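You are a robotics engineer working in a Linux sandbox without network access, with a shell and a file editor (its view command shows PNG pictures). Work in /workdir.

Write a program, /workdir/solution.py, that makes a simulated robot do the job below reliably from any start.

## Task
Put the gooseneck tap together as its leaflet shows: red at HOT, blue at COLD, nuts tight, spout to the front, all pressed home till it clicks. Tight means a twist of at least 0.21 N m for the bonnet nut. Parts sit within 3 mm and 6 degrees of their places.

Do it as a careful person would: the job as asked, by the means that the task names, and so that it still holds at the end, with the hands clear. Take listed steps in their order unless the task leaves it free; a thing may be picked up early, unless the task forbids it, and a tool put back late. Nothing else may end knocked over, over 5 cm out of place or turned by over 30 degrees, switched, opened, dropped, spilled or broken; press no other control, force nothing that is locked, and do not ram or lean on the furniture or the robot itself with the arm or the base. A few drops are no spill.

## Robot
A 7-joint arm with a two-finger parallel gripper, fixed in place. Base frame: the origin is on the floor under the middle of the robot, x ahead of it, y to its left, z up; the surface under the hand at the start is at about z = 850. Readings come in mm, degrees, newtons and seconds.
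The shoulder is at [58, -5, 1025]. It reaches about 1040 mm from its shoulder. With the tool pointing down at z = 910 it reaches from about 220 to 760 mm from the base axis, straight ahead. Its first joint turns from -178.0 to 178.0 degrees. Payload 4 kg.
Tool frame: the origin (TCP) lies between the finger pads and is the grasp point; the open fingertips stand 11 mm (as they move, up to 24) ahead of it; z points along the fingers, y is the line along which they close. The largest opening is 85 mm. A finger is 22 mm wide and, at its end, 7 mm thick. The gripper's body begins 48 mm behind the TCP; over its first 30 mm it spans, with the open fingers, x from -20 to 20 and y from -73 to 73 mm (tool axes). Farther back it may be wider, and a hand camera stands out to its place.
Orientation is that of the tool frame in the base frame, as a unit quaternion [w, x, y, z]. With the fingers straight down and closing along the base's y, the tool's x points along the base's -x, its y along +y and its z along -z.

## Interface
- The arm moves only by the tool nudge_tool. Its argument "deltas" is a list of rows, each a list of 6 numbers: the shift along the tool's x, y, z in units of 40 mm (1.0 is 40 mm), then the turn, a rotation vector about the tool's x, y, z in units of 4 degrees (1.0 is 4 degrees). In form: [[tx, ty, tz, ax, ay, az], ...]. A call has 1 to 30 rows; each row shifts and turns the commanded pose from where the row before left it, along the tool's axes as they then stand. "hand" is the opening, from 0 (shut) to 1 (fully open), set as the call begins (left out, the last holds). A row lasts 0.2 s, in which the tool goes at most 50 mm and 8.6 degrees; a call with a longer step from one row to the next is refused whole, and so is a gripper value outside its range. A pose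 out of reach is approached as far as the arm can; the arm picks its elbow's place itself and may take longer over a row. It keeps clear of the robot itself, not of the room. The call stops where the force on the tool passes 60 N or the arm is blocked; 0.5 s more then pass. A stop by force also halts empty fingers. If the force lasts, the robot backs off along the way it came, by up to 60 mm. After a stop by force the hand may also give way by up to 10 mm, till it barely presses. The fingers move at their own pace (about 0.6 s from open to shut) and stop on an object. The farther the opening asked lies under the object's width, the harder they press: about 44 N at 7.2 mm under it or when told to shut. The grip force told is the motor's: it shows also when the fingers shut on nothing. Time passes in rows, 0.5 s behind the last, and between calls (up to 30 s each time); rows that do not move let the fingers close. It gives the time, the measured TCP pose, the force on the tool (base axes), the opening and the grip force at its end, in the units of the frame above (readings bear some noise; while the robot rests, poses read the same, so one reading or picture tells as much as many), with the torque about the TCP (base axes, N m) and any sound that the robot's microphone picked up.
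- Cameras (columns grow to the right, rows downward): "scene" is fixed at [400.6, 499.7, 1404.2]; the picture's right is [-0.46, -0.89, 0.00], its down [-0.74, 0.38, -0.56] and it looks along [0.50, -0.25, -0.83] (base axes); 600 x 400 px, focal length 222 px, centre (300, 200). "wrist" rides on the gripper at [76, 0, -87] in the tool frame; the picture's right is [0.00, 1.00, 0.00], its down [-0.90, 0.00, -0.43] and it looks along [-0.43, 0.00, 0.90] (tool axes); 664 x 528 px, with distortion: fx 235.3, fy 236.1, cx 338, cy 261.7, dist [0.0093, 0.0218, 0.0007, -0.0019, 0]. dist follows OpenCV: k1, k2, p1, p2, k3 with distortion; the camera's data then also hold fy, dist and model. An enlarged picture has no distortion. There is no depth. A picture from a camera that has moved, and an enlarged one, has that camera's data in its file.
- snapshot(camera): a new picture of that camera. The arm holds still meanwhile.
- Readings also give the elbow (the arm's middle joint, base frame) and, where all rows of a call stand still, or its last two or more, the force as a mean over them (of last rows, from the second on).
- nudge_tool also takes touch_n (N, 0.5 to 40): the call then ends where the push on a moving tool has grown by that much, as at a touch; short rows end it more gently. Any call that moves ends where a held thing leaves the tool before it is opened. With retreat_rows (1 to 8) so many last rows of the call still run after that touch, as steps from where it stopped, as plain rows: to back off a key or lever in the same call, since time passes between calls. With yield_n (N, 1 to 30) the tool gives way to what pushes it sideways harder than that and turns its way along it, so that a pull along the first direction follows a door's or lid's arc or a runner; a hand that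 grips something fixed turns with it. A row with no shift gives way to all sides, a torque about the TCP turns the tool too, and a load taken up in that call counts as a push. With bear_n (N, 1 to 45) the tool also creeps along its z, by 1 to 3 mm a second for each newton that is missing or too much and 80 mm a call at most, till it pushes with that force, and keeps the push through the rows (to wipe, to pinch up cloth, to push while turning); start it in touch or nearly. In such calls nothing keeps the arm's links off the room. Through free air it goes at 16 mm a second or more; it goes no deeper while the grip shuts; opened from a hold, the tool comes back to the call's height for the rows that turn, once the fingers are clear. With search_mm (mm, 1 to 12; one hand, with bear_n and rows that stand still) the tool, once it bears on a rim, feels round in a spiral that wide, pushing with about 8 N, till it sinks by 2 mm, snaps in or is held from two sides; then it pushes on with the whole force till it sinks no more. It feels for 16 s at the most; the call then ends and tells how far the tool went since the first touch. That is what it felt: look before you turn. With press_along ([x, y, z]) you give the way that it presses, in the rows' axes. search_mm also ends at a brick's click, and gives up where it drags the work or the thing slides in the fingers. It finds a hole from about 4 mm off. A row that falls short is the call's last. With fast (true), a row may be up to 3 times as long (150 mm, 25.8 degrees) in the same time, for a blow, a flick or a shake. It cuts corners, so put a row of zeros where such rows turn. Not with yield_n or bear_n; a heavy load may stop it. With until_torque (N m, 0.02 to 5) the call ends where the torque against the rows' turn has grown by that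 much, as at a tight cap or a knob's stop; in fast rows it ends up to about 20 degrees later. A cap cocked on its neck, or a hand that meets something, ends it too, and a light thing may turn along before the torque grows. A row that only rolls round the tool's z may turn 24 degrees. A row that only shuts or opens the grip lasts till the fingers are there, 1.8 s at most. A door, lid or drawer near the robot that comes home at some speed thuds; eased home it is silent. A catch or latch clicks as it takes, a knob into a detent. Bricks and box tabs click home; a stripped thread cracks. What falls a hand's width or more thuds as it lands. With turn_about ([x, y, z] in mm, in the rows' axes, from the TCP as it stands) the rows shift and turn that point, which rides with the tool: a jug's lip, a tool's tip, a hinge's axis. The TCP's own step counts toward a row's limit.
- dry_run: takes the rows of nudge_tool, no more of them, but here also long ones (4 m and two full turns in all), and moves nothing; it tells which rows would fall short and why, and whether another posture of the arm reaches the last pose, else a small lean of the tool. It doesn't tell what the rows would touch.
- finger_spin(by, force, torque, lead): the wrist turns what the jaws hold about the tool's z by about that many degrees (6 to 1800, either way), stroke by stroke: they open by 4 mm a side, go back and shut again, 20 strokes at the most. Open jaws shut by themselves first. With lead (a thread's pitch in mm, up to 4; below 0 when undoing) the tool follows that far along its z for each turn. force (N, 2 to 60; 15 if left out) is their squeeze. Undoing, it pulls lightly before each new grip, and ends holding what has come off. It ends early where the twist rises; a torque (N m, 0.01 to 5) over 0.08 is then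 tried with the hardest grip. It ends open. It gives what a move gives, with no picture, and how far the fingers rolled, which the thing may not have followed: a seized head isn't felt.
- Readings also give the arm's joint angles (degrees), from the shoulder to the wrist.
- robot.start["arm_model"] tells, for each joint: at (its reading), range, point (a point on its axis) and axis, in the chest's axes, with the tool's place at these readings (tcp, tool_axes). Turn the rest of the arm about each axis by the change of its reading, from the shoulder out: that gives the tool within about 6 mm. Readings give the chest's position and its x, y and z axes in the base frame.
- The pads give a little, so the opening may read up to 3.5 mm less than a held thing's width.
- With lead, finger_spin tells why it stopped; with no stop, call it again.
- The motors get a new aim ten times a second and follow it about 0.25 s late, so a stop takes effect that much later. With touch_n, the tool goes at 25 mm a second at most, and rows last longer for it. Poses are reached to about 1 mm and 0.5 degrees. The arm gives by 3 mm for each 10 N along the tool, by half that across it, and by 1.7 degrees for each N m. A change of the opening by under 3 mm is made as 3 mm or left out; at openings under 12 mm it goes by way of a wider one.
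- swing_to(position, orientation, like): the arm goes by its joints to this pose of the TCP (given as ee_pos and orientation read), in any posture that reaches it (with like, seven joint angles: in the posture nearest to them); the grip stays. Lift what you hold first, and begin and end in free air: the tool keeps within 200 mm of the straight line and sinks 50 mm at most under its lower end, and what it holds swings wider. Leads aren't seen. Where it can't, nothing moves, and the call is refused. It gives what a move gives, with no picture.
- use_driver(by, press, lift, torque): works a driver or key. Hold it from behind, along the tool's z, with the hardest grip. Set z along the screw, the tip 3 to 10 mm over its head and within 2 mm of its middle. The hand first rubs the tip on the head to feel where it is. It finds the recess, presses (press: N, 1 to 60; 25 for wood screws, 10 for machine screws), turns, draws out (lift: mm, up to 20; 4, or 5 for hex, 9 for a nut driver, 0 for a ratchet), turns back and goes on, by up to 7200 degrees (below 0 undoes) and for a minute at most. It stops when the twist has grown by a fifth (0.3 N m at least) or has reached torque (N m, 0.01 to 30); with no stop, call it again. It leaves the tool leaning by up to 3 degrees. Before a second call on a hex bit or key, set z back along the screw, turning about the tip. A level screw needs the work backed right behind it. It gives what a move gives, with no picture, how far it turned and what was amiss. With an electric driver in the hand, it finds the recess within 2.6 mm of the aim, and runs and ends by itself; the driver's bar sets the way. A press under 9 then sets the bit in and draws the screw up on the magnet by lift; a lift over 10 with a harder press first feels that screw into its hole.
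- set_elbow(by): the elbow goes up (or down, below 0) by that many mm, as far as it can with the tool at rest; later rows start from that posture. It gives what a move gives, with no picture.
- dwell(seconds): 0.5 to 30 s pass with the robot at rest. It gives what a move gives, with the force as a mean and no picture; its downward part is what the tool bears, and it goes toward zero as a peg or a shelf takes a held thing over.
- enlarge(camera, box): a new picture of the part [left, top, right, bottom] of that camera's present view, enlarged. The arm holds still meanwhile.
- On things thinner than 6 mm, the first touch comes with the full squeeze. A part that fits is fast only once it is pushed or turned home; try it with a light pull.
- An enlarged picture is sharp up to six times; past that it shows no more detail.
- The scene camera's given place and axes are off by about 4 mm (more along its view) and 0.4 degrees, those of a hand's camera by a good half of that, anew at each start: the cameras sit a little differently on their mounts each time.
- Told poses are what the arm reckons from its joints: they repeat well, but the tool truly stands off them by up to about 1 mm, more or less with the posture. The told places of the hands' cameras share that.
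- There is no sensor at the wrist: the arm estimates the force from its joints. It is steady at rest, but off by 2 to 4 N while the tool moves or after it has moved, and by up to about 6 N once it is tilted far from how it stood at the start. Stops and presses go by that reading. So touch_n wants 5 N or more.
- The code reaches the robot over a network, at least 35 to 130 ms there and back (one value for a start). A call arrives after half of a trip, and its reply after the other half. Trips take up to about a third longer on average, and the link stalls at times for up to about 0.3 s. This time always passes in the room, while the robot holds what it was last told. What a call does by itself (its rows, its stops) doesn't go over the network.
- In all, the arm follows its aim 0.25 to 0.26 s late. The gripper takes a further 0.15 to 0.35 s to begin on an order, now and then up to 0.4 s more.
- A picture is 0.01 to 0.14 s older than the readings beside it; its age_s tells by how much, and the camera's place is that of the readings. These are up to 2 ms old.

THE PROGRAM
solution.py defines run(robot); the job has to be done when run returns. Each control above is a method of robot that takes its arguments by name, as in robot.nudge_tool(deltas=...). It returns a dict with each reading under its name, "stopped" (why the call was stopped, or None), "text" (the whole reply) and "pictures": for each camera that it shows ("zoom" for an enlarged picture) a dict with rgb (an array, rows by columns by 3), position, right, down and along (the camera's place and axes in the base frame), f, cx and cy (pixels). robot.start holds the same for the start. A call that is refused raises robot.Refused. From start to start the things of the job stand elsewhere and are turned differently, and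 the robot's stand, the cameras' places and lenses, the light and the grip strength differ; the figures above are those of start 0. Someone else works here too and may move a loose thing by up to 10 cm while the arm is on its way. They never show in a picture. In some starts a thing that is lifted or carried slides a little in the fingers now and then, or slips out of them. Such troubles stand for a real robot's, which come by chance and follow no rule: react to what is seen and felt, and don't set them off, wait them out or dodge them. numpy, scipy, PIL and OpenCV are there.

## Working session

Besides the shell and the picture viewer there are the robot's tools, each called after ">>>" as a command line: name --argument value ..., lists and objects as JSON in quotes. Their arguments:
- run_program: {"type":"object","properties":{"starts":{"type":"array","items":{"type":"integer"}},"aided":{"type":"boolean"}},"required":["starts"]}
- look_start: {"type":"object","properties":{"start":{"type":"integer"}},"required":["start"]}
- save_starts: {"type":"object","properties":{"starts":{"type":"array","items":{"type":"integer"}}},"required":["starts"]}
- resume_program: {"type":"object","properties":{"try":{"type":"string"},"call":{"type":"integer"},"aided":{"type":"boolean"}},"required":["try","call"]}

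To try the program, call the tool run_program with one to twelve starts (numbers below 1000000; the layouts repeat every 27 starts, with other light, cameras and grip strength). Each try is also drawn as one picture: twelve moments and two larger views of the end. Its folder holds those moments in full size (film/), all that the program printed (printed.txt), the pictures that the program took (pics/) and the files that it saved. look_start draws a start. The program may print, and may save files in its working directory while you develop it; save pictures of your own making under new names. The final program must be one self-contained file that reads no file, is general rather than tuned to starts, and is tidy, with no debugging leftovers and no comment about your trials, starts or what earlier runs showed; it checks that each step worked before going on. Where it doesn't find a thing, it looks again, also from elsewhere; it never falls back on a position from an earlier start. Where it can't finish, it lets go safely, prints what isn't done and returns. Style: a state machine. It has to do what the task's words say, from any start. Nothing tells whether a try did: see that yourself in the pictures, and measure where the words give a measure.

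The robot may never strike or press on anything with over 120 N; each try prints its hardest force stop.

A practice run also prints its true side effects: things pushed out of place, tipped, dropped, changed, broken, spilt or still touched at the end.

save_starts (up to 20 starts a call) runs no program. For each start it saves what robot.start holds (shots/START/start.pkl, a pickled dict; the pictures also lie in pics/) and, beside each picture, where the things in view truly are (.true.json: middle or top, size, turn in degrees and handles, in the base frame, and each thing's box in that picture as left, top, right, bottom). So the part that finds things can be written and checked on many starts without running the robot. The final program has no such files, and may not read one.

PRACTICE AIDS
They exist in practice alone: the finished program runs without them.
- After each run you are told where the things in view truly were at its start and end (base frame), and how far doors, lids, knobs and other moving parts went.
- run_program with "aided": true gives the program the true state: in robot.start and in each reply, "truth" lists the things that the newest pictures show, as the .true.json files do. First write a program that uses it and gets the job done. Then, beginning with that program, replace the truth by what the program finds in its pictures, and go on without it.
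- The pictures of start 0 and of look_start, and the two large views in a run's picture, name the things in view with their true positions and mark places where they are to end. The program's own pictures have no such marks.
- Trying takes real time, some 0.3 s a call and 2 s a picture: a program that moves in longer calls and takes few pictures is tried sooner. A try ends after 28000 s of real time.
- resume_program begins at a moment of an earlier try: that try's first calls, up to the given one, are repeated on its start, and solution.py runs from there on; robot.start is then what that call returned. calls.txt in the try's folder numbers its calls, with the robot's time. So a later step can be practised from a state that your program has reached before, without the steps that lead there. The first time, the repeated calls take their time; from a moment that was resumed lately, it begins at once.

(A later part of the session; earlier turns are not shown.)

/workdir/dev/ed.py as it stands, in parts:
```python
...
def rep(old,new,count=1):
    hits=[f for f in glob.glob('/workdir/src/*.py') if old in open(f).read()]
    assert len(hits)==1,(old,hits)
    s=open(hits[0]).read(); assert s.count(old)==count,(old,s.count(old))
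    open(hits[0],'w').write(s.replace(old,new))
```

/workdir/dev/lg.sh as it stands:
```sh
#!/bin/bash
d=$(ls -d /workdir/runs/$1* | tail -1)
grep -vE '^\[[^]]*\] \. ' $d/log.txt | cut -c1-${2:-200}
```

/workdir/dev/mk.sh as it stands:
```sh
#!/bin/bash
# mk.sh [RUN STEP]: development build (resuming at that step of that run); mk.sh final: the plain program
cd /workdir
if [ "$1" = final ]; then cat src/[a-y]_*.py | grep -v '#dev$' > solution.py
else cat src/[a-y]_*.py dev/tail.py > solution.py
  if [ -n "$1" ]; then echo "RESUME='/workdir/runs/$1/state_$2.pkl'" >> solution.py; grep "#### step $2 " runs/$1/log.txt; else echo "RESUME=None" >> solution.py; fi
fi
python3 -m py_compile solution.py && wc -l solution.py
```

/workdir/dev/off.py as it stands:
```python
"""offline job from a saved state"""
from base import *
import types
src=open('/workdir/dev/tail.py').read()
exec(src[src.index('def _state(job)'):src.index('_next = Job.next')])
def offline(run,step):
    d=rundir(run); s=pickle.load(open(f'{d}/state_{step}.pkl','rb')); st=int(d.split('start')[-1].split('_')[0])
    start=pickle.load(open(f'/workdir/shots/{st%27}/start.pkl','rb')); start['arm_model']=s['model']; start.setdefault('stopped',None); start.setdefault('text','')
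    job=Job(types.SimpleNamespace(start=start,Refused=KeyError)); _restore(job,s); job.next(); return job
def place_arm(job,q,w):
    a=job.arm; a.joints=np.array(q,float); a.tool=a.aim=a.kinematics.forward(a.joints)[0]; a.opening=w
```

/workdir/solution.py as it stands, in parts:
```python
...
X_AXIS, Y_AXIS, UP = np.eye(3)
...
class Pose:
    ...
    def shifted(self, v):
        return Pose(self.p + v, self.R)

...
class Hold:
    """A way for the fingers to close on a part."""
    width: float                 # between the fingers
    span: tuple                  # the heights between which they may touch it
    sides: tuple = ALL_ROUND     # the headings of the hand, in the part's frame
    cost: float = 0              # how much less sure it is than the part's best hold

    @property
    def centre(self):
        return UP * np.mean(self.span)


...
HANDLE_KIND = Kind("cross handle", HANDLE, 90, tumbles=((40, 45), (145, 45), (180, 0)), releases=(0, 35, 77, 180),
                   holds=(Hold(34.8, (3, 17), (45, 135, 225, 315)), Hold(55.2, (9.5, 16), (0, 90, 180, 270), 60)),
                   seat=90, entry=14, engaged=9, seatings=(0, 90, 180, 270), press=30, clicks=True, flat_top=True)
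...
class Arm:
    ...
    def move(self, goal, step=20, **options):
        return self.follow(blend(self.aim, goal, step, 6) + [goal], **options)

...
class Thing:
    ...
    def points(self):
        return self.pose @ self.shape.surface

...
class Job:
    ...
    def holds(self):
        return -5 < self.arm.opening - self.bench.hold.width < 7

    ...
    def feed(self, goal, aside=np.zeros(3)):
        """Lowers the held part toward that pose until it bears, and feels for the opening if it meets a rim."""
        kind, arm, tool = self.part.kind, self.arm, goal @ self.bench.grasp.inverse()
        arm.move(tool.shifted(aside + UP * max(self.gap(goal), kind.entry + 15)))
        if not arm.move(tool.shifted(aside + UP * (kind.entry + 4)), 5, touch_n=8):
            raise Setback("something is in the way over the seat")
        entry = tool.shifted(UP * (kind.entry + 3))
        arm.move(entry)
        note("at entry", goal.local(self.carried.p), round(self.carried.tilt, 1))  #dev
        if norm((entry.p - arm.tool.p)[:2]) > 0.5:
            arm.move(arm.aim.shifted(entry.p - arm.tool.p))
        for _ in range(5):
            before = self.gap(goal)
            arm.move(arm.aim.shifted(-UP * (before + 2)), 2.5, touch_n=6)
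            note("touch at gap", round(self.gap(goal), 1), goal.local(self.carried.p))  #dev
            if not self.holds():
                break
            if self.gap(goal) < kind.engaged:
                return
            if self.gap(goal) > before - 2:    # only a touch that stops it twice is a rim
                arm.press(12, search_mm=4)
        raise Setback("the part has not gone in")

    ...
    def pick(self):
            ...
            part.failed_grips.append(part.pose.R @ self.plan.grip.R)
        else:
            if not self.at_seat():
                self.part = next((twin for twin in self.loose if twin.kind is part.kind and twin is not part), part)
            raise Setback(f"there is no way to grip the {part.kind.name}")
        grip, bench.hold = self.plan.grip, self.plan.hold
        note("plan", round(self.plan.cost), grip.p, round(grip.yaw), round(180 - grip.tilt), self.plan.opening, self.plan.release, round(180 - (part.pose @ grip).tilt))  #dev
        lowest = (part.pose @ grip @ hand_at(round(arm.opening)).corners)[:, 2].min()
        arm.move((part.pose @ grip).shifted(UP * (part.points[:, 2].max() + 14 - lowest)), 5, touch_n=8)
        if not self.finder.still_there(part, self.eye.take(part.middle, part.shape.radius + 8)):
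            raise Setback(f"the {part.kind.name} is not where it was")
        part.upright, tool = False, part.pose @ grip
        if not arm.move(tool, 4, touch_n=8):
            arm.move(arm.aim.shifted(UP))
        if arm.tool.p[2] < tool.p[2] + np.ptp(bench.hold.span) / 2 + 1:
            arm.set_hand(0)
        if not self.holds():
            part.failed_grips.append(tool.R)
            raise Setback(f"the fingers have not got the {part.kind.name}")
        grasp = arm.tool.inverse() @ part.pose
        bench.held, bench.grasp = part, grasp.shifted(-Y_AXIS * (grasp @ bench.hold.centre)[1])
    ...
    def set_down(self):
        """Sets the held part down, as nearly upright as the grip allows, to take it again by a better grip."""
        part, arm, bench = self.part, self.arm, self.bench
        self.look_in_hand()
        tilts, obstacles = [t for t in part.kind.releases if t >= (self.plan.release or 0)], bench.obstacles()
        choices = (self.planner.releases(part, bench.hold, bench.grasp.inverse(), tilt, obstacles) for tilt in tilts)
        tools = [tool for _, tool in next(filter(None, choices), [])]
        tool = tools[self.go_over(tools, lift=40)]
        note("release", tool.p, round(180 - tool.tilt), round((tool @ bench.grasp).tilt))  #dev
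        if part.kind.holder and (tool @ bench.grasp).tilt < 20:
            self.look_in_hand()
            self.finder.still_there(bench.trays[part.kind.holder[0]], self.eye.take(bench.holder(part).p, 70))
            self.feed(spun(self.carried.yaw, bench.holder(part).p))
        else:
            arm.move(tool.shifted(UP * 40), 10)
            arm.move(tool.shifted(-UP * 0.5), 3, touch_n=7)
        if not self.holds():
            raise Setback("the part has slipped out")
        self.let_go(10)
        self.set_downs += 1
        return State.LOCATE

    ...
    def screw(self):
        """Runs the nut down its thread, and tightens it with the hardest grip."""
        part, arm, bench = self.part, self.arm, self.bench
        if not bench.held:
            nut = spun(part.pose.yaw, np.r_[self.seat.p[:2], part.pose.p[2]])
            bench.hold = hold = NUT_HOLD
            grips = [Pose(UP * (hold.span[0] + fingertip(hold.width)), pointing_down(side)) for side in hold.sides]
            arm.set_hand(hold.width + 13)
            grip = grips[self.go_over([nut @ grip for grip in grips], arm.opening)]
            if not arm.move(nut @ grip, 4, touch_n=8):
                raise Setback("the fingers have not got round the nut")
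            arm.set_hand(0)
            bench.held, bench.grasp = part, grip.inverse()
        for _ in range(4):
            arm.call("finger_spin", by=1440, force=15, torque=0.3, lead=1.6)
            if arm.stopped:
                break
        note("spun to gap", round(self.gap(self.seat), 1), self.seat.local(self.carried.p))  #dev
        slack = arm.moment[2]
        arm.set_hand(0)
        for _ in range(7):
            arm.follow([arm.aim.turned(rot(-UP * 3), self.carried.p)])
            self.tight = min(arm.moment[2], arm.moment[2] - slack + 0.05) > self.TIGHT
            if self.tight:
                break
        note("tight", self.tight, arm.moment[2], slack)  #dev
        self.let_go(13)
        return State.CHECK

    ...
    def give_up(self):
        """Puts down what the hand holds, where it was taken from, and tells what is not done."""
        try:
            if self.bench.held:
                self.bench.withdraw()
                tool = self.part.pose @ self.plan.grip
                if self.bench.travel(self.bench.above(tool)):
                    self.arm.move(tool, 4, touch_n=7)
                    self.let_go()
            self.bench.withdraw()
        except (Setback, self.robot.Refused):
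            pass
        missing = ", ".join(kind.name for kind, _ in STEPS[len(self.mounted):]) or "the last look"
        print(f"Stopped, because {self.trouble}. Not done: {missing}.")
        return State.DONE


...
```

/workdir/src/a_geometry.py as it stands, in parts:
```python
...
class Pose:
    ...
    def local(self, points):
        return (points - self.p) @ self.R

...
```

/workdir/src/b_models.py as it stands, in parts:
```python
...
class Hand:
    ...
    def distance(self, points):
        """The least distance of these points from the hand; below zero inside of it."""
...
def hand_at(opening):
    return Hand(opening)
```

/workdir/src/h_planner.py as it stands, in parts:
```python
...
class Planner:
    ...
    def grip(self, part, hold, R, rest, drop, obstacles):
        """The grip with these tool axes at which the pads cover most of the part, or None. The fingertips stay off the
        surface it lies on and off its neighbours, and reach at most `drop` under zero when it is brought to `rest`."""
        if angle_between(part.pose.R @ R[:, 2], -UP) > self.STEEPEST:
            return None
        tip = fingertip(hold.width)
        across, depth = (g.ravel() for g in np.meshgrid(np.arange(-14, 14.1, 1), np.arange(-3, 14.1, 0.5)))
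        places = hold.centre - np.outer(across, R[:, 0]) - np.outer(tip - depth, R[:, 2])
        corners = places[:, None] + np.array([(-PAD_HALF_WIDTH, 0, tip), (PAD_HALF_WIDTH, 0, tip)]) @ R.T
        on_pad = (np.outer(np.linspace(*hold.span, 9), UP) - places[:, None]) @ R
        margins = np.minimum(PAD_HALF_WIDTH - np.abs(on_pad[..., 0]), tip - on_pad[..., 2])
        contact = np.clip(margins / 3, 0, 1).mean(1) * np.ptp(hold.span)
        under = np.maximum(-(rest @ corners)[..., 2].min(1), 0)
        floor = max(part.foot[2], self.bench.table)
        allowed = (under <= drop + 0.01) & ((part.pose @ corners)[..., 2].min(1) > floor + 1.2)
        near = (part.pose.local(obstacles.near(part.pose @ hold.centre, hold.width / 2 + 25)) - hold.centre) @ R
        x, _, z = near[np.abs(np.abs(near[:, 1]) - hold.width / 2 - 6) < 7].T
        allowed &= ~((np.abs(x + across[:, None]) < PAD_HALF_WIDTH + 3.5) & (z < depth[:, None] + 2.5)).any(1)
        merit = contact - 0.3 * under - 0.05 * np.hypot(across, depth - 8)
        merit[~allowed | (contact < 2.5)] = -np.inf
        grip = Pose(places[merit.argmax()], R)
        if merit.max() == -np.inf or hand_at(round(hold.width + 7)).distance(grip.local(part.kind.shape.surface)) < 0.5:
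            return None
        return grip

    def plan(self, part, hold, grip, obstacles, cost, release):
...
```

```bash
cd /workdir; cat src/d_arm.py src/e_bench.py src/f_eye.py
```

```text
# ---------------------------------------------------------------------------------------------
# The arm
# ---------------------------------------------------------------------------------------------

class Setback(Exception):
    """A step has not worked; the job looks again and goes on from what it sees."""


def blend(start, goal, step, turn_step, long_way=False):
    """Poses from just after `start` to `goal`; the turn about the vertical may go the long way round."""
    spin = wrap(goal.yaw - start.yaw)
    spin -= long_way * np.copysign(360, spin)
    rest = rotvec(rot(-UP * spin) @ goal.R @ start.R.T)
    count = int(max(norm(goal.p - start.p) / step, (abs(spin) + norm(rest)) / turn_step)) + 1
    return [Pose(start.p + (goal.p - start.p) * t, rot(UP * spin * t) @ rot(rest * t) @ start.R)
            for t in np.arange(1, count + 1) / count]


class Kinematics:
    """Foretells the joint angles, so that paths stay within reach and clear of the joints' limits."""

    def __init__(self, start):
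        model = start["arm_model"]
        chest = Pose(start["chest position"], np.array(start["chest axes"]).T)
        self.at, self.limits = np.array(model["at"]), np.array(model["range"])
        self.limits[1, 0] = -20     # the upper arm not leaning far back
        self.limits[3] = 14, 140    # the elbow neither stretched out nor folded onto the arm
        self.points, self.axes = chest @ model["point"], unit(model["axis"] @ chest.R.T)
        self.tool = chest @ Pose(model["tcp"], np.array(model["tool_axes"]).T)

    def forward(self, joints):
        R, shift, points, axes = np.eye(3), np.zeros(3), [], []
        for turn, point, axis in zip(rot(self.axes * (joints - self.at)[:, None]), self.points, self.axes):
            points.append(R @ point + shift)
            axes.append(R @ axis)
            R, shift = R @ turn, shift + R @ (point - turn @ point)
        return Pose(shift, R) @ self.tool, np.array(points), np.array(axes)

    def solve(self, pose, joints, free=np.ones(7)):
        """The joint angles nearest to the given ones that bring the tool to the pose, or None."""
        for _ in range(25):
            tool, points, axes = self.forward(joints)
            error = np.r_[(pose.p - tool.p) / 300, np.radians(rotvec(pose.R @ tool.R.T))]
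            if np.abs(error).max() < 2e-3:
                return joints
            J = np.c_[np.cross(axes, tool.p - points) / 300, axes].T * free
            step = np.degrees(J.T @ np.linalg.solve(J @ J.T + 1e-3 * np.eye(6), error))
            joints = joints + step * min(1, 25 / np.abs(step).max())
        return None

    def margin(self, joints):
        """How many degrees the joints are from their limits."""
        return -np.inf if joints is None else min((joints - self.limits[:, 0]).min(), (self.limits[:, 1] - joints).min())

    def posture(self, pose):
        """The joint angles at this pose with the elbow up, or None."""
        wrist = pose.p - 310 * pose.axis
        if norm(wrist - self.points[1]) > 735:
            return None
        joints = np.array([heading(wrist), 30, 0, 80, 0, 70, 0.])
        joints[6] = wrap(self.forward(joints)[0].yaw - pose.yaw)
        joints = self.solve(pose, joints, free=np.array([1, 1, 0, 1, 1, 1, 1]))
        return None if joints is None else wrap(joints)

    def track(self, poses, joints):
        """The joint angles after following the poses, or None where the arm could not."""
        least = min(3, self.margin(joints) - 1)
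        for pose in poses:
            joints = self.solve(pose, joints)
            if self.margin(joints) < least:
                return None
        return joints


class Arm:
    """Moves the robot through poses, and keeps its latest readings."""

    def __init__(self, robot):
        self.robot, self.kinematics = robot, Kinematics(robot.start)
        self.clicks = 0
        self.read(robot.start)
        self.aim = self.tool

    def read(self, reply):
        w, x, y, z = reply["orientation"]
        self.tool = Pose(reply["ee_pos"], Rotation.from_quat([x, y, z, w]).as_matrix())
        self.joints, self.opening = np.array(reply["joint angles"]), reply["gripper_width"]
        self.force, self.moment = np.array(reply["contact_force"]), np.array(reply["moment"])
        self.text = reply["text"]
        self.stopped = bool(reply["stopped"]) or "out of reach" in self.text
        self.clicks += any(line.startswith("heard") and ("snap" in line or "click" in line)
                           for line in self.text.splitlines())

    def call(self, control, **arguments):
        self.read(getattr(self.robot, control)(**arguments))
        self.aim = self.tool

    def follow(self, poses, **options):
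        """Goes through the poses, one row each; tells whether it came to the end."""
        for first in range(0, len(poses), 30):
            rows, aim = [], self.aim
            for pose in poses[first:first + 30]:
                rows.append(np.r_[aim.local(pose.p) / 40, rotvec(aim.R.T @ pose.R) / 4].tolist())
                aim = pose
            self.call("nudge_tool", deltas=rows, **options)
            if self.stopped:
                return False
            # Rows count from the commanded pose, which friction keeps a little off the measured one.
            if "bear_n" not in options and norm(aim.p - self.tool.p) < 2:
                self.aim = aim.turned(rot(0.2 * rotvec(self.tool.R @ aim.R.T))).shifted(0.2 * (self.tool.p - aim.p))
        return True

    def move(self, goal, step=20, **options):
        return self.follow(blend(self.aim, goal, step, 6) + [goal], **options)

    def wait(self, rows, **options):
        return self.follow([self.aim] * rows, **options)

    def set_hand(self, opening):
        self.wait(2, hand=float(np.clip(opening / FULL_OPENING, 0, 1)))

    def press(self, force, poses=None, **options):
        """Bears straight down with that force, at rest or through the poses."""
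        self.follow(poses or [self.aim] * 4, bear_n=force, press_along=(-self.aim.R[2]).tolist(), **options)

    def raise_elbow(self):
        """The elbow sinks sideways as the arm works; this brings it back to the top."""
        upright = self.kinematics.posture(self.tool)
        if self.kinematics.margin(upright) > 5 and abs(self.joints[2]) > 35:
            self.call("set_elbow", by=200)

    def swing_to(self, tool):
        """Goes to the pose by the joints, into the posture with the elbow up."""
        x, y, z, w = Rotation.from_matrix(tool.R).as_quat().tolist()
        self.call("swing_to", position=tool.p.tolist(), orientation=[w, x, y, z],
                  like=self.kinematics.posture(tool).tolist())


# ---------------------------------------------------------------------------------------------
# The bench as far as it is known, and clear paths over it
# ---------------------------------------------------------------------------------------------

class Thing:
    def __init__(self, shape, pose=None):
        self.shape, self.pose = shape, pose

    @property
    def middle(self):
        return self.pose @ self.shape.middle

    @property
    def points(self):
        return self.pose @ self.shape.surface

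    @property
    def foot(self):
        """The point under its middle, at the height on which it rests."""
        return np.r_[self.middle[:2], self.points[:, 2].min()]


class Part(Thing):
    """A part of the tap, or a tray."""

    def __init__(self, kind):
        super().__init__(kind.shape)
        self.kind = kind
        self.upright = kind.shape.radius > 15    # whether it may be taken to stand as it is assembled
        self.failed_grips = []    # the tool's axes where it has gripped in vain
        self.decoys = []          # places where something only looked like this part

    @property
    def rests(self):
        return self.kind.rests[:1 if self.upright else None]

    @property
    def stowed(self):
        return bool(self.kind.holder) and self.pose.tilt < 20


class Obstacles:
    def __init__(self, things, floor):
        self.points, self.floor = np.vstack([t.points for t in things] + [np.zeros((1, 3))]), floor
        self.tree = cKDTree(self.points)

    def near(self, point, radius):
        return self.points[self.tree.query_ball_point(point, radius)]

    def apart(self, places, height):
        """How far the places are, seen from above, from all that stands higher than that over the floor."""
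        return cKDTree(self.points[self.points[:, 2] > self.floor + height, :2]).query(places[:, :2])[0]

    def from_hand(self, tool, opening):
        """The hand's distance from the things; its palm and camera also count against the trays' rims."""
        hand = hand_at(round(opening))
        near = self.near(tool @ (0, 0, -130), 270)
        lowest = (tool @ hand.corners[hand.corners[:, 2] < -45])[:, 2].min()
        return min(hand.distance(tool.local(near)), lowest - self.floor - TRAY_RIM)

    def from_shape(self, shape, pose):
        return self.tree.query(pose @ shape.surface[::2], distance_upper_bound=60)[0].min() - 2


class Bench:
    """Knows what stands where and what the hand holds, and takes the hand from place to place."""
    ROOM = 18
    HOME = Pose((420, 60, 1200), pointing_down(-150))

    def __init__(self, arm):
        self.arm, self.things, self.table = arm, [], TABLE_HEIGHT
        self.held, self.hold, self.grasp = None, None, None    # the part in the hand, how, and its pose in the tool's frame
        self.trays = {kind: Part(kind) for kind in (PARTS_TRAY, TRIM_TRAY)}
        self.headroom = 150    # the height over the table at which things may stand unseen

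    def standing(self, *but):
        return [t for t in self.things if t.pose is not None and t is not self.held and t not in but]

    def holder(self, part):
        """The pose of the holder in which the part is kept; None if it has none that is known."""
        tray, place = part.kind.holder or (None, None)
        return tray and self.trays[tray].pose and self.trays[tray].pose @ Pose(place)

    def outside(self, points):
        """How far the points are outside of the working area: the trays, and the strip between them."""
        trays = [tray.pose.p[:2] for tray in self.trays.values() if tray.pose is not None]
        if len(trays) < 2:
            return np.zeros(points.shape[:-1])
        return np.abs(points[..., None, :2] - np.linspace(*trays, 30)).max(-1).min(-1) - 125

    def floor(self, centre, half, step, *raised):
        """A grid of places on the table, or on whichever of the trays and the `raised` (thing, length, width, height)
        stands there."""
        ticks = [np.arange(c - h, c + h, step) for c, h in zip(centre, half)]
        places = np.stack(np.meshgrid(*ticks, [self.table]), -1).reshape(-1, 3)
        for thing, length, width, height in [(tray, 130, 125, TRAY_FLOOR) for tray in self.trays.values()] + list(raised):
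            if thing.pose is not None:
                places[(np.abs(thing.pose.local(places))[:, :2] < (length, width)).all(1), 2] = self.table + height
        return places

    def obstacles(self, *but):
        return Obstacles(self.standing(*but), self.table)

    def height(self, tool):
        """How far the hand and its load would be over the headroom, at that pose."""
        points = hand_at(round(self.arm.opening)).corners
        if self.held:
            points = np.vstack([points, self.grasp @ self.held.shape.surface])
        return (tool @ points)[:, 2].min() - self.table - self.headroom

    def clearance(self, tool, obstacles):
        """The room around the hand as it is now, with what it holds, if it were at that pose."""
        room = min(obstacles.from_hand(tool, self.arm.opening), self.height(tool))
        return min(room, obstacles.from_shape(self.held.shape, tool @ self.grasp)) if self.held else room

    def above(self, tool, least=0):
        """The first pose straight over this one, higher by `least` at least, that is clear enough to travel from."""
        goal, obstacles = tool.shifted(UP * max(least, self.ROOM - self.height(tool))), self.obstacles()
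        while self.clearance(goal, obstacles) < 10:
            goal = goal.shifted(UP * 10)
        return goal

    def detours(self, start, goal):
        """Lists of corners from start to goal: the straight way first, then ever higher and nearer to the robot."""
        yield [goal]
        for rise, reach in ((0, 900), (40, 900), (90, 680), (40, 600), (140, 600), (90, 480), (200, 520)):
            height = min(max(start.p[2], goal.p[2]) + rise, self.table + 350)
            up, over = (Pose(np.r_[end.p[:2] * min(1, reach / norm(end.p[:2])), max(height, end.p[2])], end.R)
                        for end in (start, goal))
            yield [up, over, goal]
            middle = level(heading(up.p + over.p)) * 460 + UP * height
            yield [up, Pose(middle, pointing_down(heading(middle) + 180)), over, goal]

    def route(self, goal):
        """A clear path to the goal that the arm can follow, as a list of poses; or None."""
        arm, obstacles = self.arm, self.obstacles()
        ends = [(end.p, self.clearance(end, obstacles)) for end in (arm.aim, goal)]

        def clear(pose):
            needed = min([self.ROOM] + [min(room - 1, 9) + 0.1 * norm((pose.p - end)[:2]) for end, room in ends])
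            over_table = pose.p[0] > min(arm.aim.p[0], goal.p[0], 400) - 15
            return (over_table or not self.held) and self.clearance(pose, obstacles) >= needed

        for corners in self.detours(arm.aim, goal):
            path, start, joints = [], arm.aim, arm.joints
            for corner in corners:
                for long_way in (False, True)[:1 + (abs(wrap(corner.yaw - start.yaw)) > 1)]:
                    leg = blend(start, corner, 24 if self.held else 35, 7.5, long_way)
                    after = arm.kinematics.track(leg[::-2][::-1], joints)
                    if after is not None and all(map(clear, leg)):
                        path, start, joints = path + leg + [corner], corner, after
                        break
                else:
                    break
            else:
                return path + [goal]
        return None

    def travel(self, goal):
        """Takes the hand to the goal; tells whether there was a way."""
        self.arm.raise_elbow()
        path = self.route(goal)
        if path and not self.arm.follow(path):
            raise Setback("the arm was stopped on its way")
        return bool(path)

    def withdraw(self):
        """Lifts the hand straight up until it is clear."""
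        self.arm.move(self.above(self.arm.aim), 15)

    def go_home(self):
        """Swings the arm, high over everything, into its upright posture."""
        arm = self.arm
        reach = min(1, 450 / norm(arm.aim.p[:2]))
        high = Pose(np.r_[arm.aim.p[:2] * reach, self.HOME.p[2]], pointing_down(arm.aim.yaw))
        if not self.travel(high):
            arm.move(Pose(np.r_[arm.aim.p[:2], high.p[2]], arm.aim.R))
        if arm.tool.p[2] > high.p[2] - 30:
            arm.swing_to(self.HOME)


# ---------------------------------------------------------------------------------------------
# Looking with the hand camera
# ---------------------------------------------------------------------------------------------

class Eye:
    def __init__(self, arm, bench):
        self.arm, self.bench = arm, bench
        self.lens = arm.robot.start["pictures"]["wrist"]
        self.error = Pose()    # how the camera truly sits, relative to how it is told to sit
        self.offsets = []      # of the camera's told place from the tool's

    def take(self, point, radius):
        """An enlarged picture of a ball around the point, from where the hand is."""
        (height, width), f = self.lens["rgb"].shape[:2], self.lens["f"]
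        q = (self.arm.tool @ MOUNT @ self.error).local(point)
        half = np.clip(radius * f * norm(q) / q[2] ** 2, height / 12, height / 2 - 2) * np.array([width / height, 1])
        centre = np.clip((self.lens["cx"], self.lens["cy"]) + f * q[:2] / q[2], half, (width, height) - half)
        box = np.round(np.r_[centre - half, centre + half]).astype(int).tolist()
        picture = self.arm.robot.enlarge(camera="wrist", box=box)["pictures"]["zoom"]
        told = told_pose(picture)
        self.offsets.append(told.p - (told @ MOUNT.inverse()).R @ MOUNT.p - self.arm.tool.p)
        told = told.shifted(-np.median(self.offsets, 0))
        screens = [(hand_at(round(self.arm.opening)), self.arm.tool)]
        if self.bench.held:
            screens.append((self.bench.held.shape, self.arm.tool @ self.bench.grasp))
        return View(picture, told @ self.error, screens)

    def viewpoints(self, point, radius, distance, earlier, yaw, pitch):
        """Tool poses that see the ball from another side than the earlier views do, the handiest first."""
        slants, sides, scales = (g.ravel() for g in np.meshgrid((8, 20, 32, 44), np.arange(0, 360, 20), (1, 1.25, 1.6)))
        rays = level(sides) * np.sin(np.radians(slants))[:, None] + UP * np.cos(np.radians(slants))[:, None]
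        cost = 2 * np.abs(slants - 26) + 300 * (scales - 1)
        for view in earlier:
            cost = cost + 25 * np.maximum(35 - np.degrees(np.arccos(rays @ unit(view.camera.p - point) * 0.9999)), 0)
        eyes, now, found = point + rays * distance * scales[:, None], self.arm.aim, []
        spread = np.degrees(np.arcsin(np.minimum(radius / distance / scales, 1)))
        for turn, lean in itertools.product(np.arange(-180, 180, 20), (0, -20, 20) if pitch is None else (pitch,)):
            R = pointing_down(now.yaw + turn, lean)
            across, down = np.degrees(np.arctan2((-rays @ R @ MOUNT.R)[:, :2].T, -rays @ R @ MOUNT.axis))
            fits = (np.abs(across) + spread < 45) & (down - spread > -44) & (down + spread < 10)
            places = eyes - R @ MOUNT.p
            effort = 0.4 * norm(places - now.p) + 3 * abs(lean) + np.abs(across) + np.abs(down + 15)
            effort += 0.7 * abs(turn) if yaw is None else 10 * abs(wrap(now.yaw + turn - yaw))
            found += [(c, p, R) for c, p in zip((cost + effort)[fits], places[fits])]
        return (Pose(p, R) for _, p, R in sorted(found, key=lambda f: f[0]))

    def look(self, point, radius, distance=220, earlier=(), yaw=None, pitch=None):
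        """Goes to where the ball around the point can be seen well, and takes its picture; None if it can't."""
        bench, kinematics = self.bench, self.arm.kinematics
        obstacles, tries = bench.obstacles(), 0
        screens = obstacles.points[(norm(obstacles.points - point) > radius) & (obstacles.points[:, 2] > point[2])] - point
        for tool in self.viewpoints(point, radius, distance, earlier, yaw, pitch):
            if bench.height(tool) < bench.ROOM or kinematics.margin(kinematics.posture(tool)) < 12:
                continue
            if bench.clearance(tool, obstacles) < bench.ROOM:
                continue
            ray = unit(tool @ MOUNT.p - point)
            if (norm(screens - np.outer(screens @ ray, ray)) < min(0.4 * radius, 15)).sum() > 5:
                continue
            if bench.travel(tool):
                return self.take(point, radius)
            tries += 1
            if tries > 8:
                break
        return None

    def looks(self, point, radius, distance=220, earlier=()):
        """Two pictures of the ball, from different sides."""
        first = self.look(point, radius, distance, earlier)
        second = first and self.look(point, radius, distance, [*earlier, first])
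        if not second:
            raise Setback("there is no place to look from")
        return [first, second]

    def sweep(self, x, yaw):
        """Overlapping pictures of the whole bench, from high over the line at x."""
        views, R = [], pointing_down(yaw)
        for y in np.linspace(-330, 570, 8)[::1 if self.arm.tool.p[1] < 120 else -1]:
            place = np.array([x, y, TABLE_HEIGHT + 360]) - R @ MOUNT.p
            place[:2] *= min(1, 590 / norm(place[:2]))
            if self.bench.travel(Pose(place, R)):
                views.append(self.take(np.array([x, y, TABLE_HEIGHT + 15]), 205))
        return views

    def calibrate(self, body):
        """Finds how the camera sits on its mount, from views of the tap body at several turns of the hand.
        Gives the body's fit in the worst of these views."""
        views, top, self.error = [], body.pose @ (0, 0, 55), Pose()
        for turn, pitch in ((45, 0), (135, 0), (180, -25), (225, 0), (270, 25), (315, 0)):
            view = self.look(top, 75, 230, views[-2:], heading(top) + turn, pitch)
            views += [view] if view else []
        if len(views) < 4:
            return 0
        told = [view.camera for view in views]
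        poses = [refine(BODY, search(BODY, [body.pose], [view], 9, 1)[0][1], [view], (9, 9, 3, 0.3, 0.3, 3))
                 for view in views]
        x = np.r_[body.pose.p, body.pose.yaw, np.zeros(6)]

        def errors(x):
            body.pose, self.error = spun(x[3], x[:3]), Pose(x[4:7], rot(x[7:]))
            values = [[(x[2] - TABLE_HEIGHT) / 1.5], x[4:7] / 4, x[7:] / 0.5]
            for view, camera, (points, found, normals, weight) in zip(views, told, edges):
                view.camera = camera @ self.error
                across = ((view.project(body.pose @ points) - found) * normals).sum(1)
                values.append(across * weight / view.pixels_per_mm(top) / 0.4)
            return np.concatenate(values)

        for reach in (0.8, 0.8, 0.6):
            edges = []
            for view, pose in zip(views, poses):
                points, tangents = view.visible_edges(BODY, pose)
                edges.append((points, *view.nearest_edges(pose @ points, tangents @ pose.R.T, reach * view.pixels_per_mm(top))))
            x = least_squares(errors, x, loss="soft_l1", f_scale=0.5).x
            errors(x)
            poses = [body.pose] * len(views)
        self.bench.table = body.pose.p[2]
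        return min(quality(BODY, body.pose, [view]) for view in views)
```

```bash
cd /workdir/dev; cat ed.py; cat > /tmp/e.py <<'EOF'
from ed import rep
rep('''    def wait(self, rows, **options):''', '''    def lower(self, goal, step):
        """Goes gently down to the goal; tells whether it got there. As the force reading may deceive, only a touch
        that comes twice at the same height ends it."""
        touched = np.inf
        while not self.move(goal, step, touch_n=7):
            if self.tool.p[2] > touched - 2:
                return False
            touched = self.tool.p[2]
        return True

    def wait(self, rows, **options):''')
rep('''        if not arm.move(tool.shifted(aside + UP * (kind.entry + 4)), 5, touch_n=8):''', '''        if not arm.lower(tool.shifted(aside + UP * (kind.entry + 4)), 5):''')
rep('''        arm.move((part.pose @ grip).shifted(UP * (part.points[:, 2].max() + 14 - lowest)), 5, touch_n=8)''', '''        arm.lower((part.pose @ grip).shifted(UP * (part.points[:, 2].max() + 14 - lowest)), 5)''')
rep('''        if not arm.move(tool, 4, touch_n=8):''', '''        if not arm.lower(tool, 4):''')
rep('''            arm.move(tool.shifted(-UP * 0.5), 3, touch_n=7)''', '''            arm.lower(tool.shifted(-UP * 0.5), 3)''')
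rep('''            if not arm.move(nut @ grip, 4, touch_n=8):''', '''            if not arm.lower(nut @ grip, 4):''')
rep('''                    self.arm.move(tool, 4, touch_n=7)''', '''                    self.arm.lower(tool, 4)''')
rep('''    cost: float = 0              # how much less sure it is than the part's best hold
''', '''    cost: float = 0              # how much less sure it is than the part's best hold
    give: float = 5              # how much farther than to its width the fingers may close on it
''')
rep('''holds=(Hold(34.8, (3, 17), (45, 135, 225, 315)), Hold(55.2, (9.5, 16), (0, 90, 180, 270), 60)),''',
    '''holds=(Hold(34.8, (3, 17), (45, 135, 225, 315), give=20), Hold(55.2, (9.5, 16), (0, 90, 180, 270), 60)),''')
rep('''        return -5 < self.arm.opening - self.bench.hold.width < 7''', '''        return -self.bench.hold.give < self.arm.opening - self.bench.hold.width < 7''')
EOF
PYTHONPATH=. python3 /tmp/e.py; cd ..; dev/mk.sh 021_start28 7; echo 'LAY={"spout":93,"cross handle":77,"hot button":180}' >> solution.py
```

```text
import glob
def rep(old,new,count=1):
    hits=[f for f in glob.glob('/workdir/src/*.py') if old in open(f).read()]
    assert len(hits)==1,(old,hits)
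    s=open(hits[0]).read(); assert s.count(old)==count,(old,s.count(old))
    open(hits[0],'w').write(s.replace(old,new))
[229 1107s] #### step 7 after call 229
2006 solution.py
```

>>> resume_program --try "021_start28" --call 229

```text
start 28: the program ran to its end; ended at 979 s after 182 calls; force stops 0; side effects: none; picture: runs/024_start28/film.png
truly, at the start (base frame, mm): tap body middle [577.0, 83.0, 885.0], turned 124.0 degrees; hot cartridge middle [451.0, 269.0, 886.0], turned -82.0 degrees; bell cover middle [649.0, 300.0, 877.0], turned -156.0 degrees; cold cartridge middle [495.0, 307.0, 886.0], turned -4.0 degrees; bell cover middle [646.0, 439.0, 877.0], turned 159.0 degrees; drain pull rod middle [509.0, 410.0, 894.0], turned -90.0 degrees; bonnet nut middle [540.0, 285.0, 862.0], turned 109.0 degrees; cross handle middle [428.0, -140.0, 863.0], turned 21.0 degrees; hot button middle [635.0, -351.0, 862.0], turned 153.0 degrees; bonnet nut middle [550.0, 335.0, 862.0], turned -90.0 degrees; cross handle middle [505.0, -198.0, 867.0], turned -91.0 degrees; cold button middle [494.0, -349.0, 862.0], turned 77.0 degrees; gooseneck spout middle [629.0, -270.0, 924.0], turned -2.0 degrees; tap parts tray middle [550.0, 340.0, 864.0], turned -90.0 degrees; gooseneck tap leaflet middle [812.0, 79.0, 983.0], turned -91.0 degrees
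truly, at the end (base frame, mm): tap body middle [577.0, 83.0, 885.0], turned 124.0 degrees; bell cover middle [605.0, 41.0, 914.0], turned 168.0 degrees; bell cover middle [549.0, 126.0, 914.0], turned -157.0 degrees; drain pull rod middle [561.0, 72.0, 931.0], turned -97.0 degrees; cross handle middle [606.0, 40.0, 952.0], turned 34.0 degrees; hot button middle [605.0, 40.0, 966.0], turned 133.0 degrees; cross handle middle [548.0, 125.0, 952.0], turned 34.0 degrees; cold button middle [548.0, 125.0, 966.0], turned 75.0 degrees; gooseneck spout middle [604.0, 101.0, 962.0], turned 124.0 degrees; gooseneck tap leaflet middle [812.0, 79.0, 983.0], turned -91.0 degrees; tap trim tray middle [550.0, -284.0, 863.0], turned -91.0 degrees
truly, parts that move: saturday lid of the weekly pill box turns from 0 (shut) to 120 (open) degrees: -0 at the start, -0 to -0 on the way, -0 at the end; friday lid of the weekly pill box turns from 0 (shut) to 120 (open) degrees: -0 at the start, -0 to -0 on the way, -0 at the end
!! SETBACK PICK spout the fingers have not got the spout
The tap is put together.
```

```bash
cd /workdir; dev/lg.sh 024 170 | grep -v 'still\|tap body'
```

```text
[-1 144s] == SURVEY None
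[-1 144s] == NEXT None
[-1 144s] #### step 7 after call 0
[-1 144s] == LOCATE spout
[5 156s] confirm spout 0.83 [628.6 -269.7 922.9] -1.6 2.0 | truth off [-0.4 0.3 -1.1] yaw -2.0 tilt 2
[5 156s] == PICK spout
[9 166s] plan 63 [-9.53 0. 98.53] -180 45 27.9 93 45
[14 173s] !! SETBACK PICK spout the fingers have not got the spout
[14 173s] == RECOVER spout
[17 177s] == LOCATE spout
[22 183s] confirm spout 0.85 [628.8 -269.6 923.3] -1.0 1.7 | truth off [-0.2 0.4 -0.7] yaw -2.0 tilt 2
[22 183s] == PICK spout
[24 186s] plan 12 [0. 0. 102.47] 90 0 27.9 None 2
[31 203s] == INSERT spout
[33 212s] in hand [(0.72, ([-0.1, -0., 0.2]), ([0., 0.1, -0.5])), (0.52, ([-1.9, 0., 5.4]), ([0.1, 0.1, -0.1])), (0.55, ([-0.2, -0.5, 0.4]), ([0.2, 0., -0.3]))]
[37 222s] at entry [0.5 1.2 25.48] 0.2
[39 227s] touch at gap 0.8 [-0.31 -0.3 0.78]
[42 236s] pressed to gap -12.1 [-0.71 -3.48 -12.09] 1
[45 242s] == CHECK spout
[49 249s] check 0.73 [0.23 0.44 -0.46] 0.2 0.1 True False
[49 249s] == NEXT spout
[49 249s] #### step 8 after call 49
[49 249s] == LOCATE cross handle
[53 255s] confirm cross handle 0.63 [427.8 -139.8 863.2] 21.1 6.0 | truth off [-0.2 0.2 0.2] yaw 21.0 tilt 6
[53 255s] == PICK cross handle
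[55 263s] plan 15 [-3.96 -3.96 34.73] 45 36 47.8 77 32
[60 273s] == SET_DOWN cross handle
[61 275s] in hand [(0.63, ([-0.2, -0.1, 0.2]), ([-0., 0.2, -0.2])), (0.57, ([-0.4, -0.1, 0.6]), ([-0., 0.4, -0.1])), (0.51, ([-0.2, -0.2, 0.4]), ([-0.4, 1.1, -0.6]))]
[62 283s] release [469.9 -27.28 882.39] 41 77
[67 295s] == LOCATE cross handle
[72 307s] confirm cross handle 0.69 [470.2 -73.9 862.] 46.1 0.0 | truth off [42.2 66.1 -1.] yaw 21.0 tilt 6
[76 317s] confirm cross handle 0.63 [470.3 -74. 862.2] 45.8 0.0 | truth off [42.3 66. -0.8] yaw 21.0 tilt 6
[76 317s] == PICK cross handle
[78 320s] plan 6 [0. 0. 26.3] 45 0 47.8 None 0
[83 329s] == INSERT cross handle
[85 334s] in hand [(0.6, ([0.1, -0., -0.2]), ([-0., -0., -0.2])), (0.53, ([0.3, -0., -0.4]), ([-0., -0., -0.2])), (0.45, ([0.4, -0., -0.5]), ([-0.1, -0., -0.3]))]
[89 343s] at entry [-0.13 -0.12 16.88] 0.2
[90 348s] touch at gap 1.2 [0.26 -0.26 1.18]
[91 351s] pressed to gap 0.2 [-0.22 -0.06 0.18] 1
[94 358s] == CHECK cross handle
[99 371s] check 0.59 [-0.08 -0.16 -0.22] 0.2 0.1 True False
[99 371s] == NEXT cross handle
[99 371s] #### step 9 after call 99
[99 371s] == LOCATE cross handle
[103 378s] confirm cross handle 0.72 [504.5 -197.9 867.3] -0.4 0.0 | truth off [-0.5 0.1 0.3] yaw -91.0 tilt 0
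[103 378s] == PICK cross handle
[105 381s] plan 6 [0. 0. 26.3] 45 0 47.8 None 0
[110 390s] == INSERT cross handle
[113 403s] in hand [(0.58, ([0.5, -0., 0.2]), ([-0., -0.1, 0.1])), (0.52, ([0.8, -0., -0.1]), ([-0., -0.1, 0.1])), (0.44, ([0.7, 0., -0.1]), ([-0.3, -0.2, -0.1]))]
[117 412s] at entry [0.32 0.24 17.13] 0.3
[118 416s] touch at gap 1.1 [-0.28 0.43 1.13]
[119 419s] pressed to gap 0.0 [-0.38 0.73 0.03] 1
[122 425s] == CHECK cross handle
[126 434s] check 0.59 [0.04 0.22 0.22] 0.0 0.6 True False
[126 434s] == NEXT cross handle
[126 434s] #### step 10 after call 126
[126 434s] == LOCATE hot button
[130 445s] confirm hot button 0.78 [635.3 -350.9 862.9] 0.0 0.0 | truth off [0.3 0.1 0.9] yaw 153.0 tilt 0
[130 445s] == PICK hot button
[132 452s] plan 35 [2.98 -2.16 32.81] -216 6 31 None 6
[137 459s] == INSERT hot button
[139 465s] in hand [(0.69, ([-0., 0., 0.]), ([-0., -0., -0.])), (0.62, ([-0.1, 0., 0.1]), ([-0., -0.1, -0.4])), (0.54, ([-0.2, 0.1, 0.1]), ([-0.3, -0.2, -0.1]))]
[143 473s] at entry [0.24 0.11 8.55] 0.1
[144 477s] touch at gap 1.3 [0.33 0.14 1.25]
[145 480s] pressed to gap 0.4 [-0.07 0.08 0.35] 1
[148 486s] == CHECK hot button
[152 496s] check 0.7 [-0.03 -0.13 -0.09] 0.0 0.0 True False
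[152 496s] == NEXT hot button
[152 496s] #### step 11 after call 152
[152 496s] == LOCATE cold button
[156 507s] confirm cold button 0.84 [494.3 -349.2 862.9] 0.0 0.0 | truth off [0.3 -0.2 0.9] yaw 77.0 tilt 0
[156 507s] == PICK cold button
[158 512s] plan 21 [0. 0. 31.81] -234 0 31 None 0
[163 518s] == INSERT cold button
[165 526s] in hand [(0.78, ([0.3, 0., 0.2]), ([-0., -0., 0.])), (0.7, ([0.2, 0., 0.3]), ([-0., 0., 0.])), (0.63, ([0.3, 0.1, 0.3]), ([-0.3, 0.1, 0.]))]
[169 535s] at entry [0.04 -0.22 8.68] 0.1
[170 538s] touch at gap 1.3 [0.04 -0.32 1.28]
[171 542s] pressed to gap 0.1 [-0.03 0.26 0.08] 1
[174 548s] == CHECK cold button
[178 557s] check 0.74 [0.06 0.04 0.18] 0.2 0.0 True False
[178 557s] == NEXT cold button
[178 557s] #### step 12 after call 178
[178 557s] == INSPECT cold button
[182 568s] finished
```

```bash
cd /workdir/dev; cat > /tmp/e.py <<'EOF'
from ed import rep
rep('''        if merit.max() == -np.inf or hand_at(round(hold.width + 7)).distance(grip.local(part.kind.shape.surface)) < 0.5:
            return None
        return grip
''','''        if merit.max() == -np.inf:
            return None
        on_the_way = [(part.pose @ grip).shifted(UP * rise).local(part.points) for rise in (0, 20)]
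        return grip if hand_at(round(hold.width + 7)).distance(np.vstack(on_the_way)) > 0.5 else None
''')
EOF
PYTHONPATH=. python3 /tmp/e.py; cd ..; dev/mk.sh; cat dev/p4.py; cat dev/p1.py | head -50
```

```text
2007 solution.py
from p1 import *
rng=np.random.default_rng(int(sys.argv[1]))
runs=['021_start28','021_start29','021_start31','020_start0','020_start26','020_start14']
for step in map(int,sys.argv[2:]):
  for k in range(1,4):
   for rep in range(3):
    run=runs[rng.integers(len(runs))]; job=offline(run,step); part=job.part
    if k>=len(part.kind.rests): break
    pl=job.bench.floor(*WHOLE_BENCH,10); obs=job.bench.obstacles(part)
    pl=pl[(job.bench.outside(pl)<0)]
    for _ in range(300):
        pose=spun(rng.uniform(0,360),pl[rng.integers(len(pl))])@part.kind.rests[k]
        if obs.tree.query(pose@part.shape.surface)[0].min()>4: break
    print(part.kind.name[-6:],run[-7:],(pose@part.shape.middle).round()[:2],round(heading(pose.axis)),chain(job,part,pose),flush=True)
"""chains of plans for tumbled parts"""
from off import *
def chain(job,part,pose):
    P=job.planner; part.pose=pose; part.upright=False; out=[]; t=time.time(); part.failed_grips=[]
    for n in range(6):
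        plans=P.plans(part,job.seat,50+120*max(0,n-1))
        if not plans: out.append('NONE'); break
        p=plans[0]; out.append(f'{part.pose.tilt:.0f}>{p.release} c{p.cost:.0f} l{180-(part.pose@p.grip).tilt:.0f}')
        if p.release is None: break
        tool=P.releases(part,p.hold,p.grip,p.release,job.bench.obstacles(part))[0][1]
        q=tool@p.grip.inverse(); foot=np.r_[(q@part.shape.middle)[:2],(q@part.shape.surface)[:,2].min()]
        # settle into the nearest rest
        rest=min(part.kind.rests,key=lambda r:abs(r.tilt-q.tilt)+ (0 if r.tilt<q.tilt+8 else 20))
        best=max((spun(a)@rest for a in range(0,360,2)),key=lambda r:(r.axis@q.axis)+.01*max(np.trace((r@spun(k)).R.T@q.R) for k in range(0,360,part.kind.period or 360)))
        part.pose=best.shifted(foot)
    else: out.append('LOOP')
    return ' | '.join(out)+f'  ({time.time()-t:.0f}s)'
if __name__=='__main__':
    job=offline('021_start34',11); print(chain(job,job.part,Pose((337.8,-34.9,850))@job.part.kind.rests[-1]))
    job=offline('021_start32',2); print(chain(job,job.part,spun(21,(426,230.4,850))@job.part.kind.rests[-1]))
```

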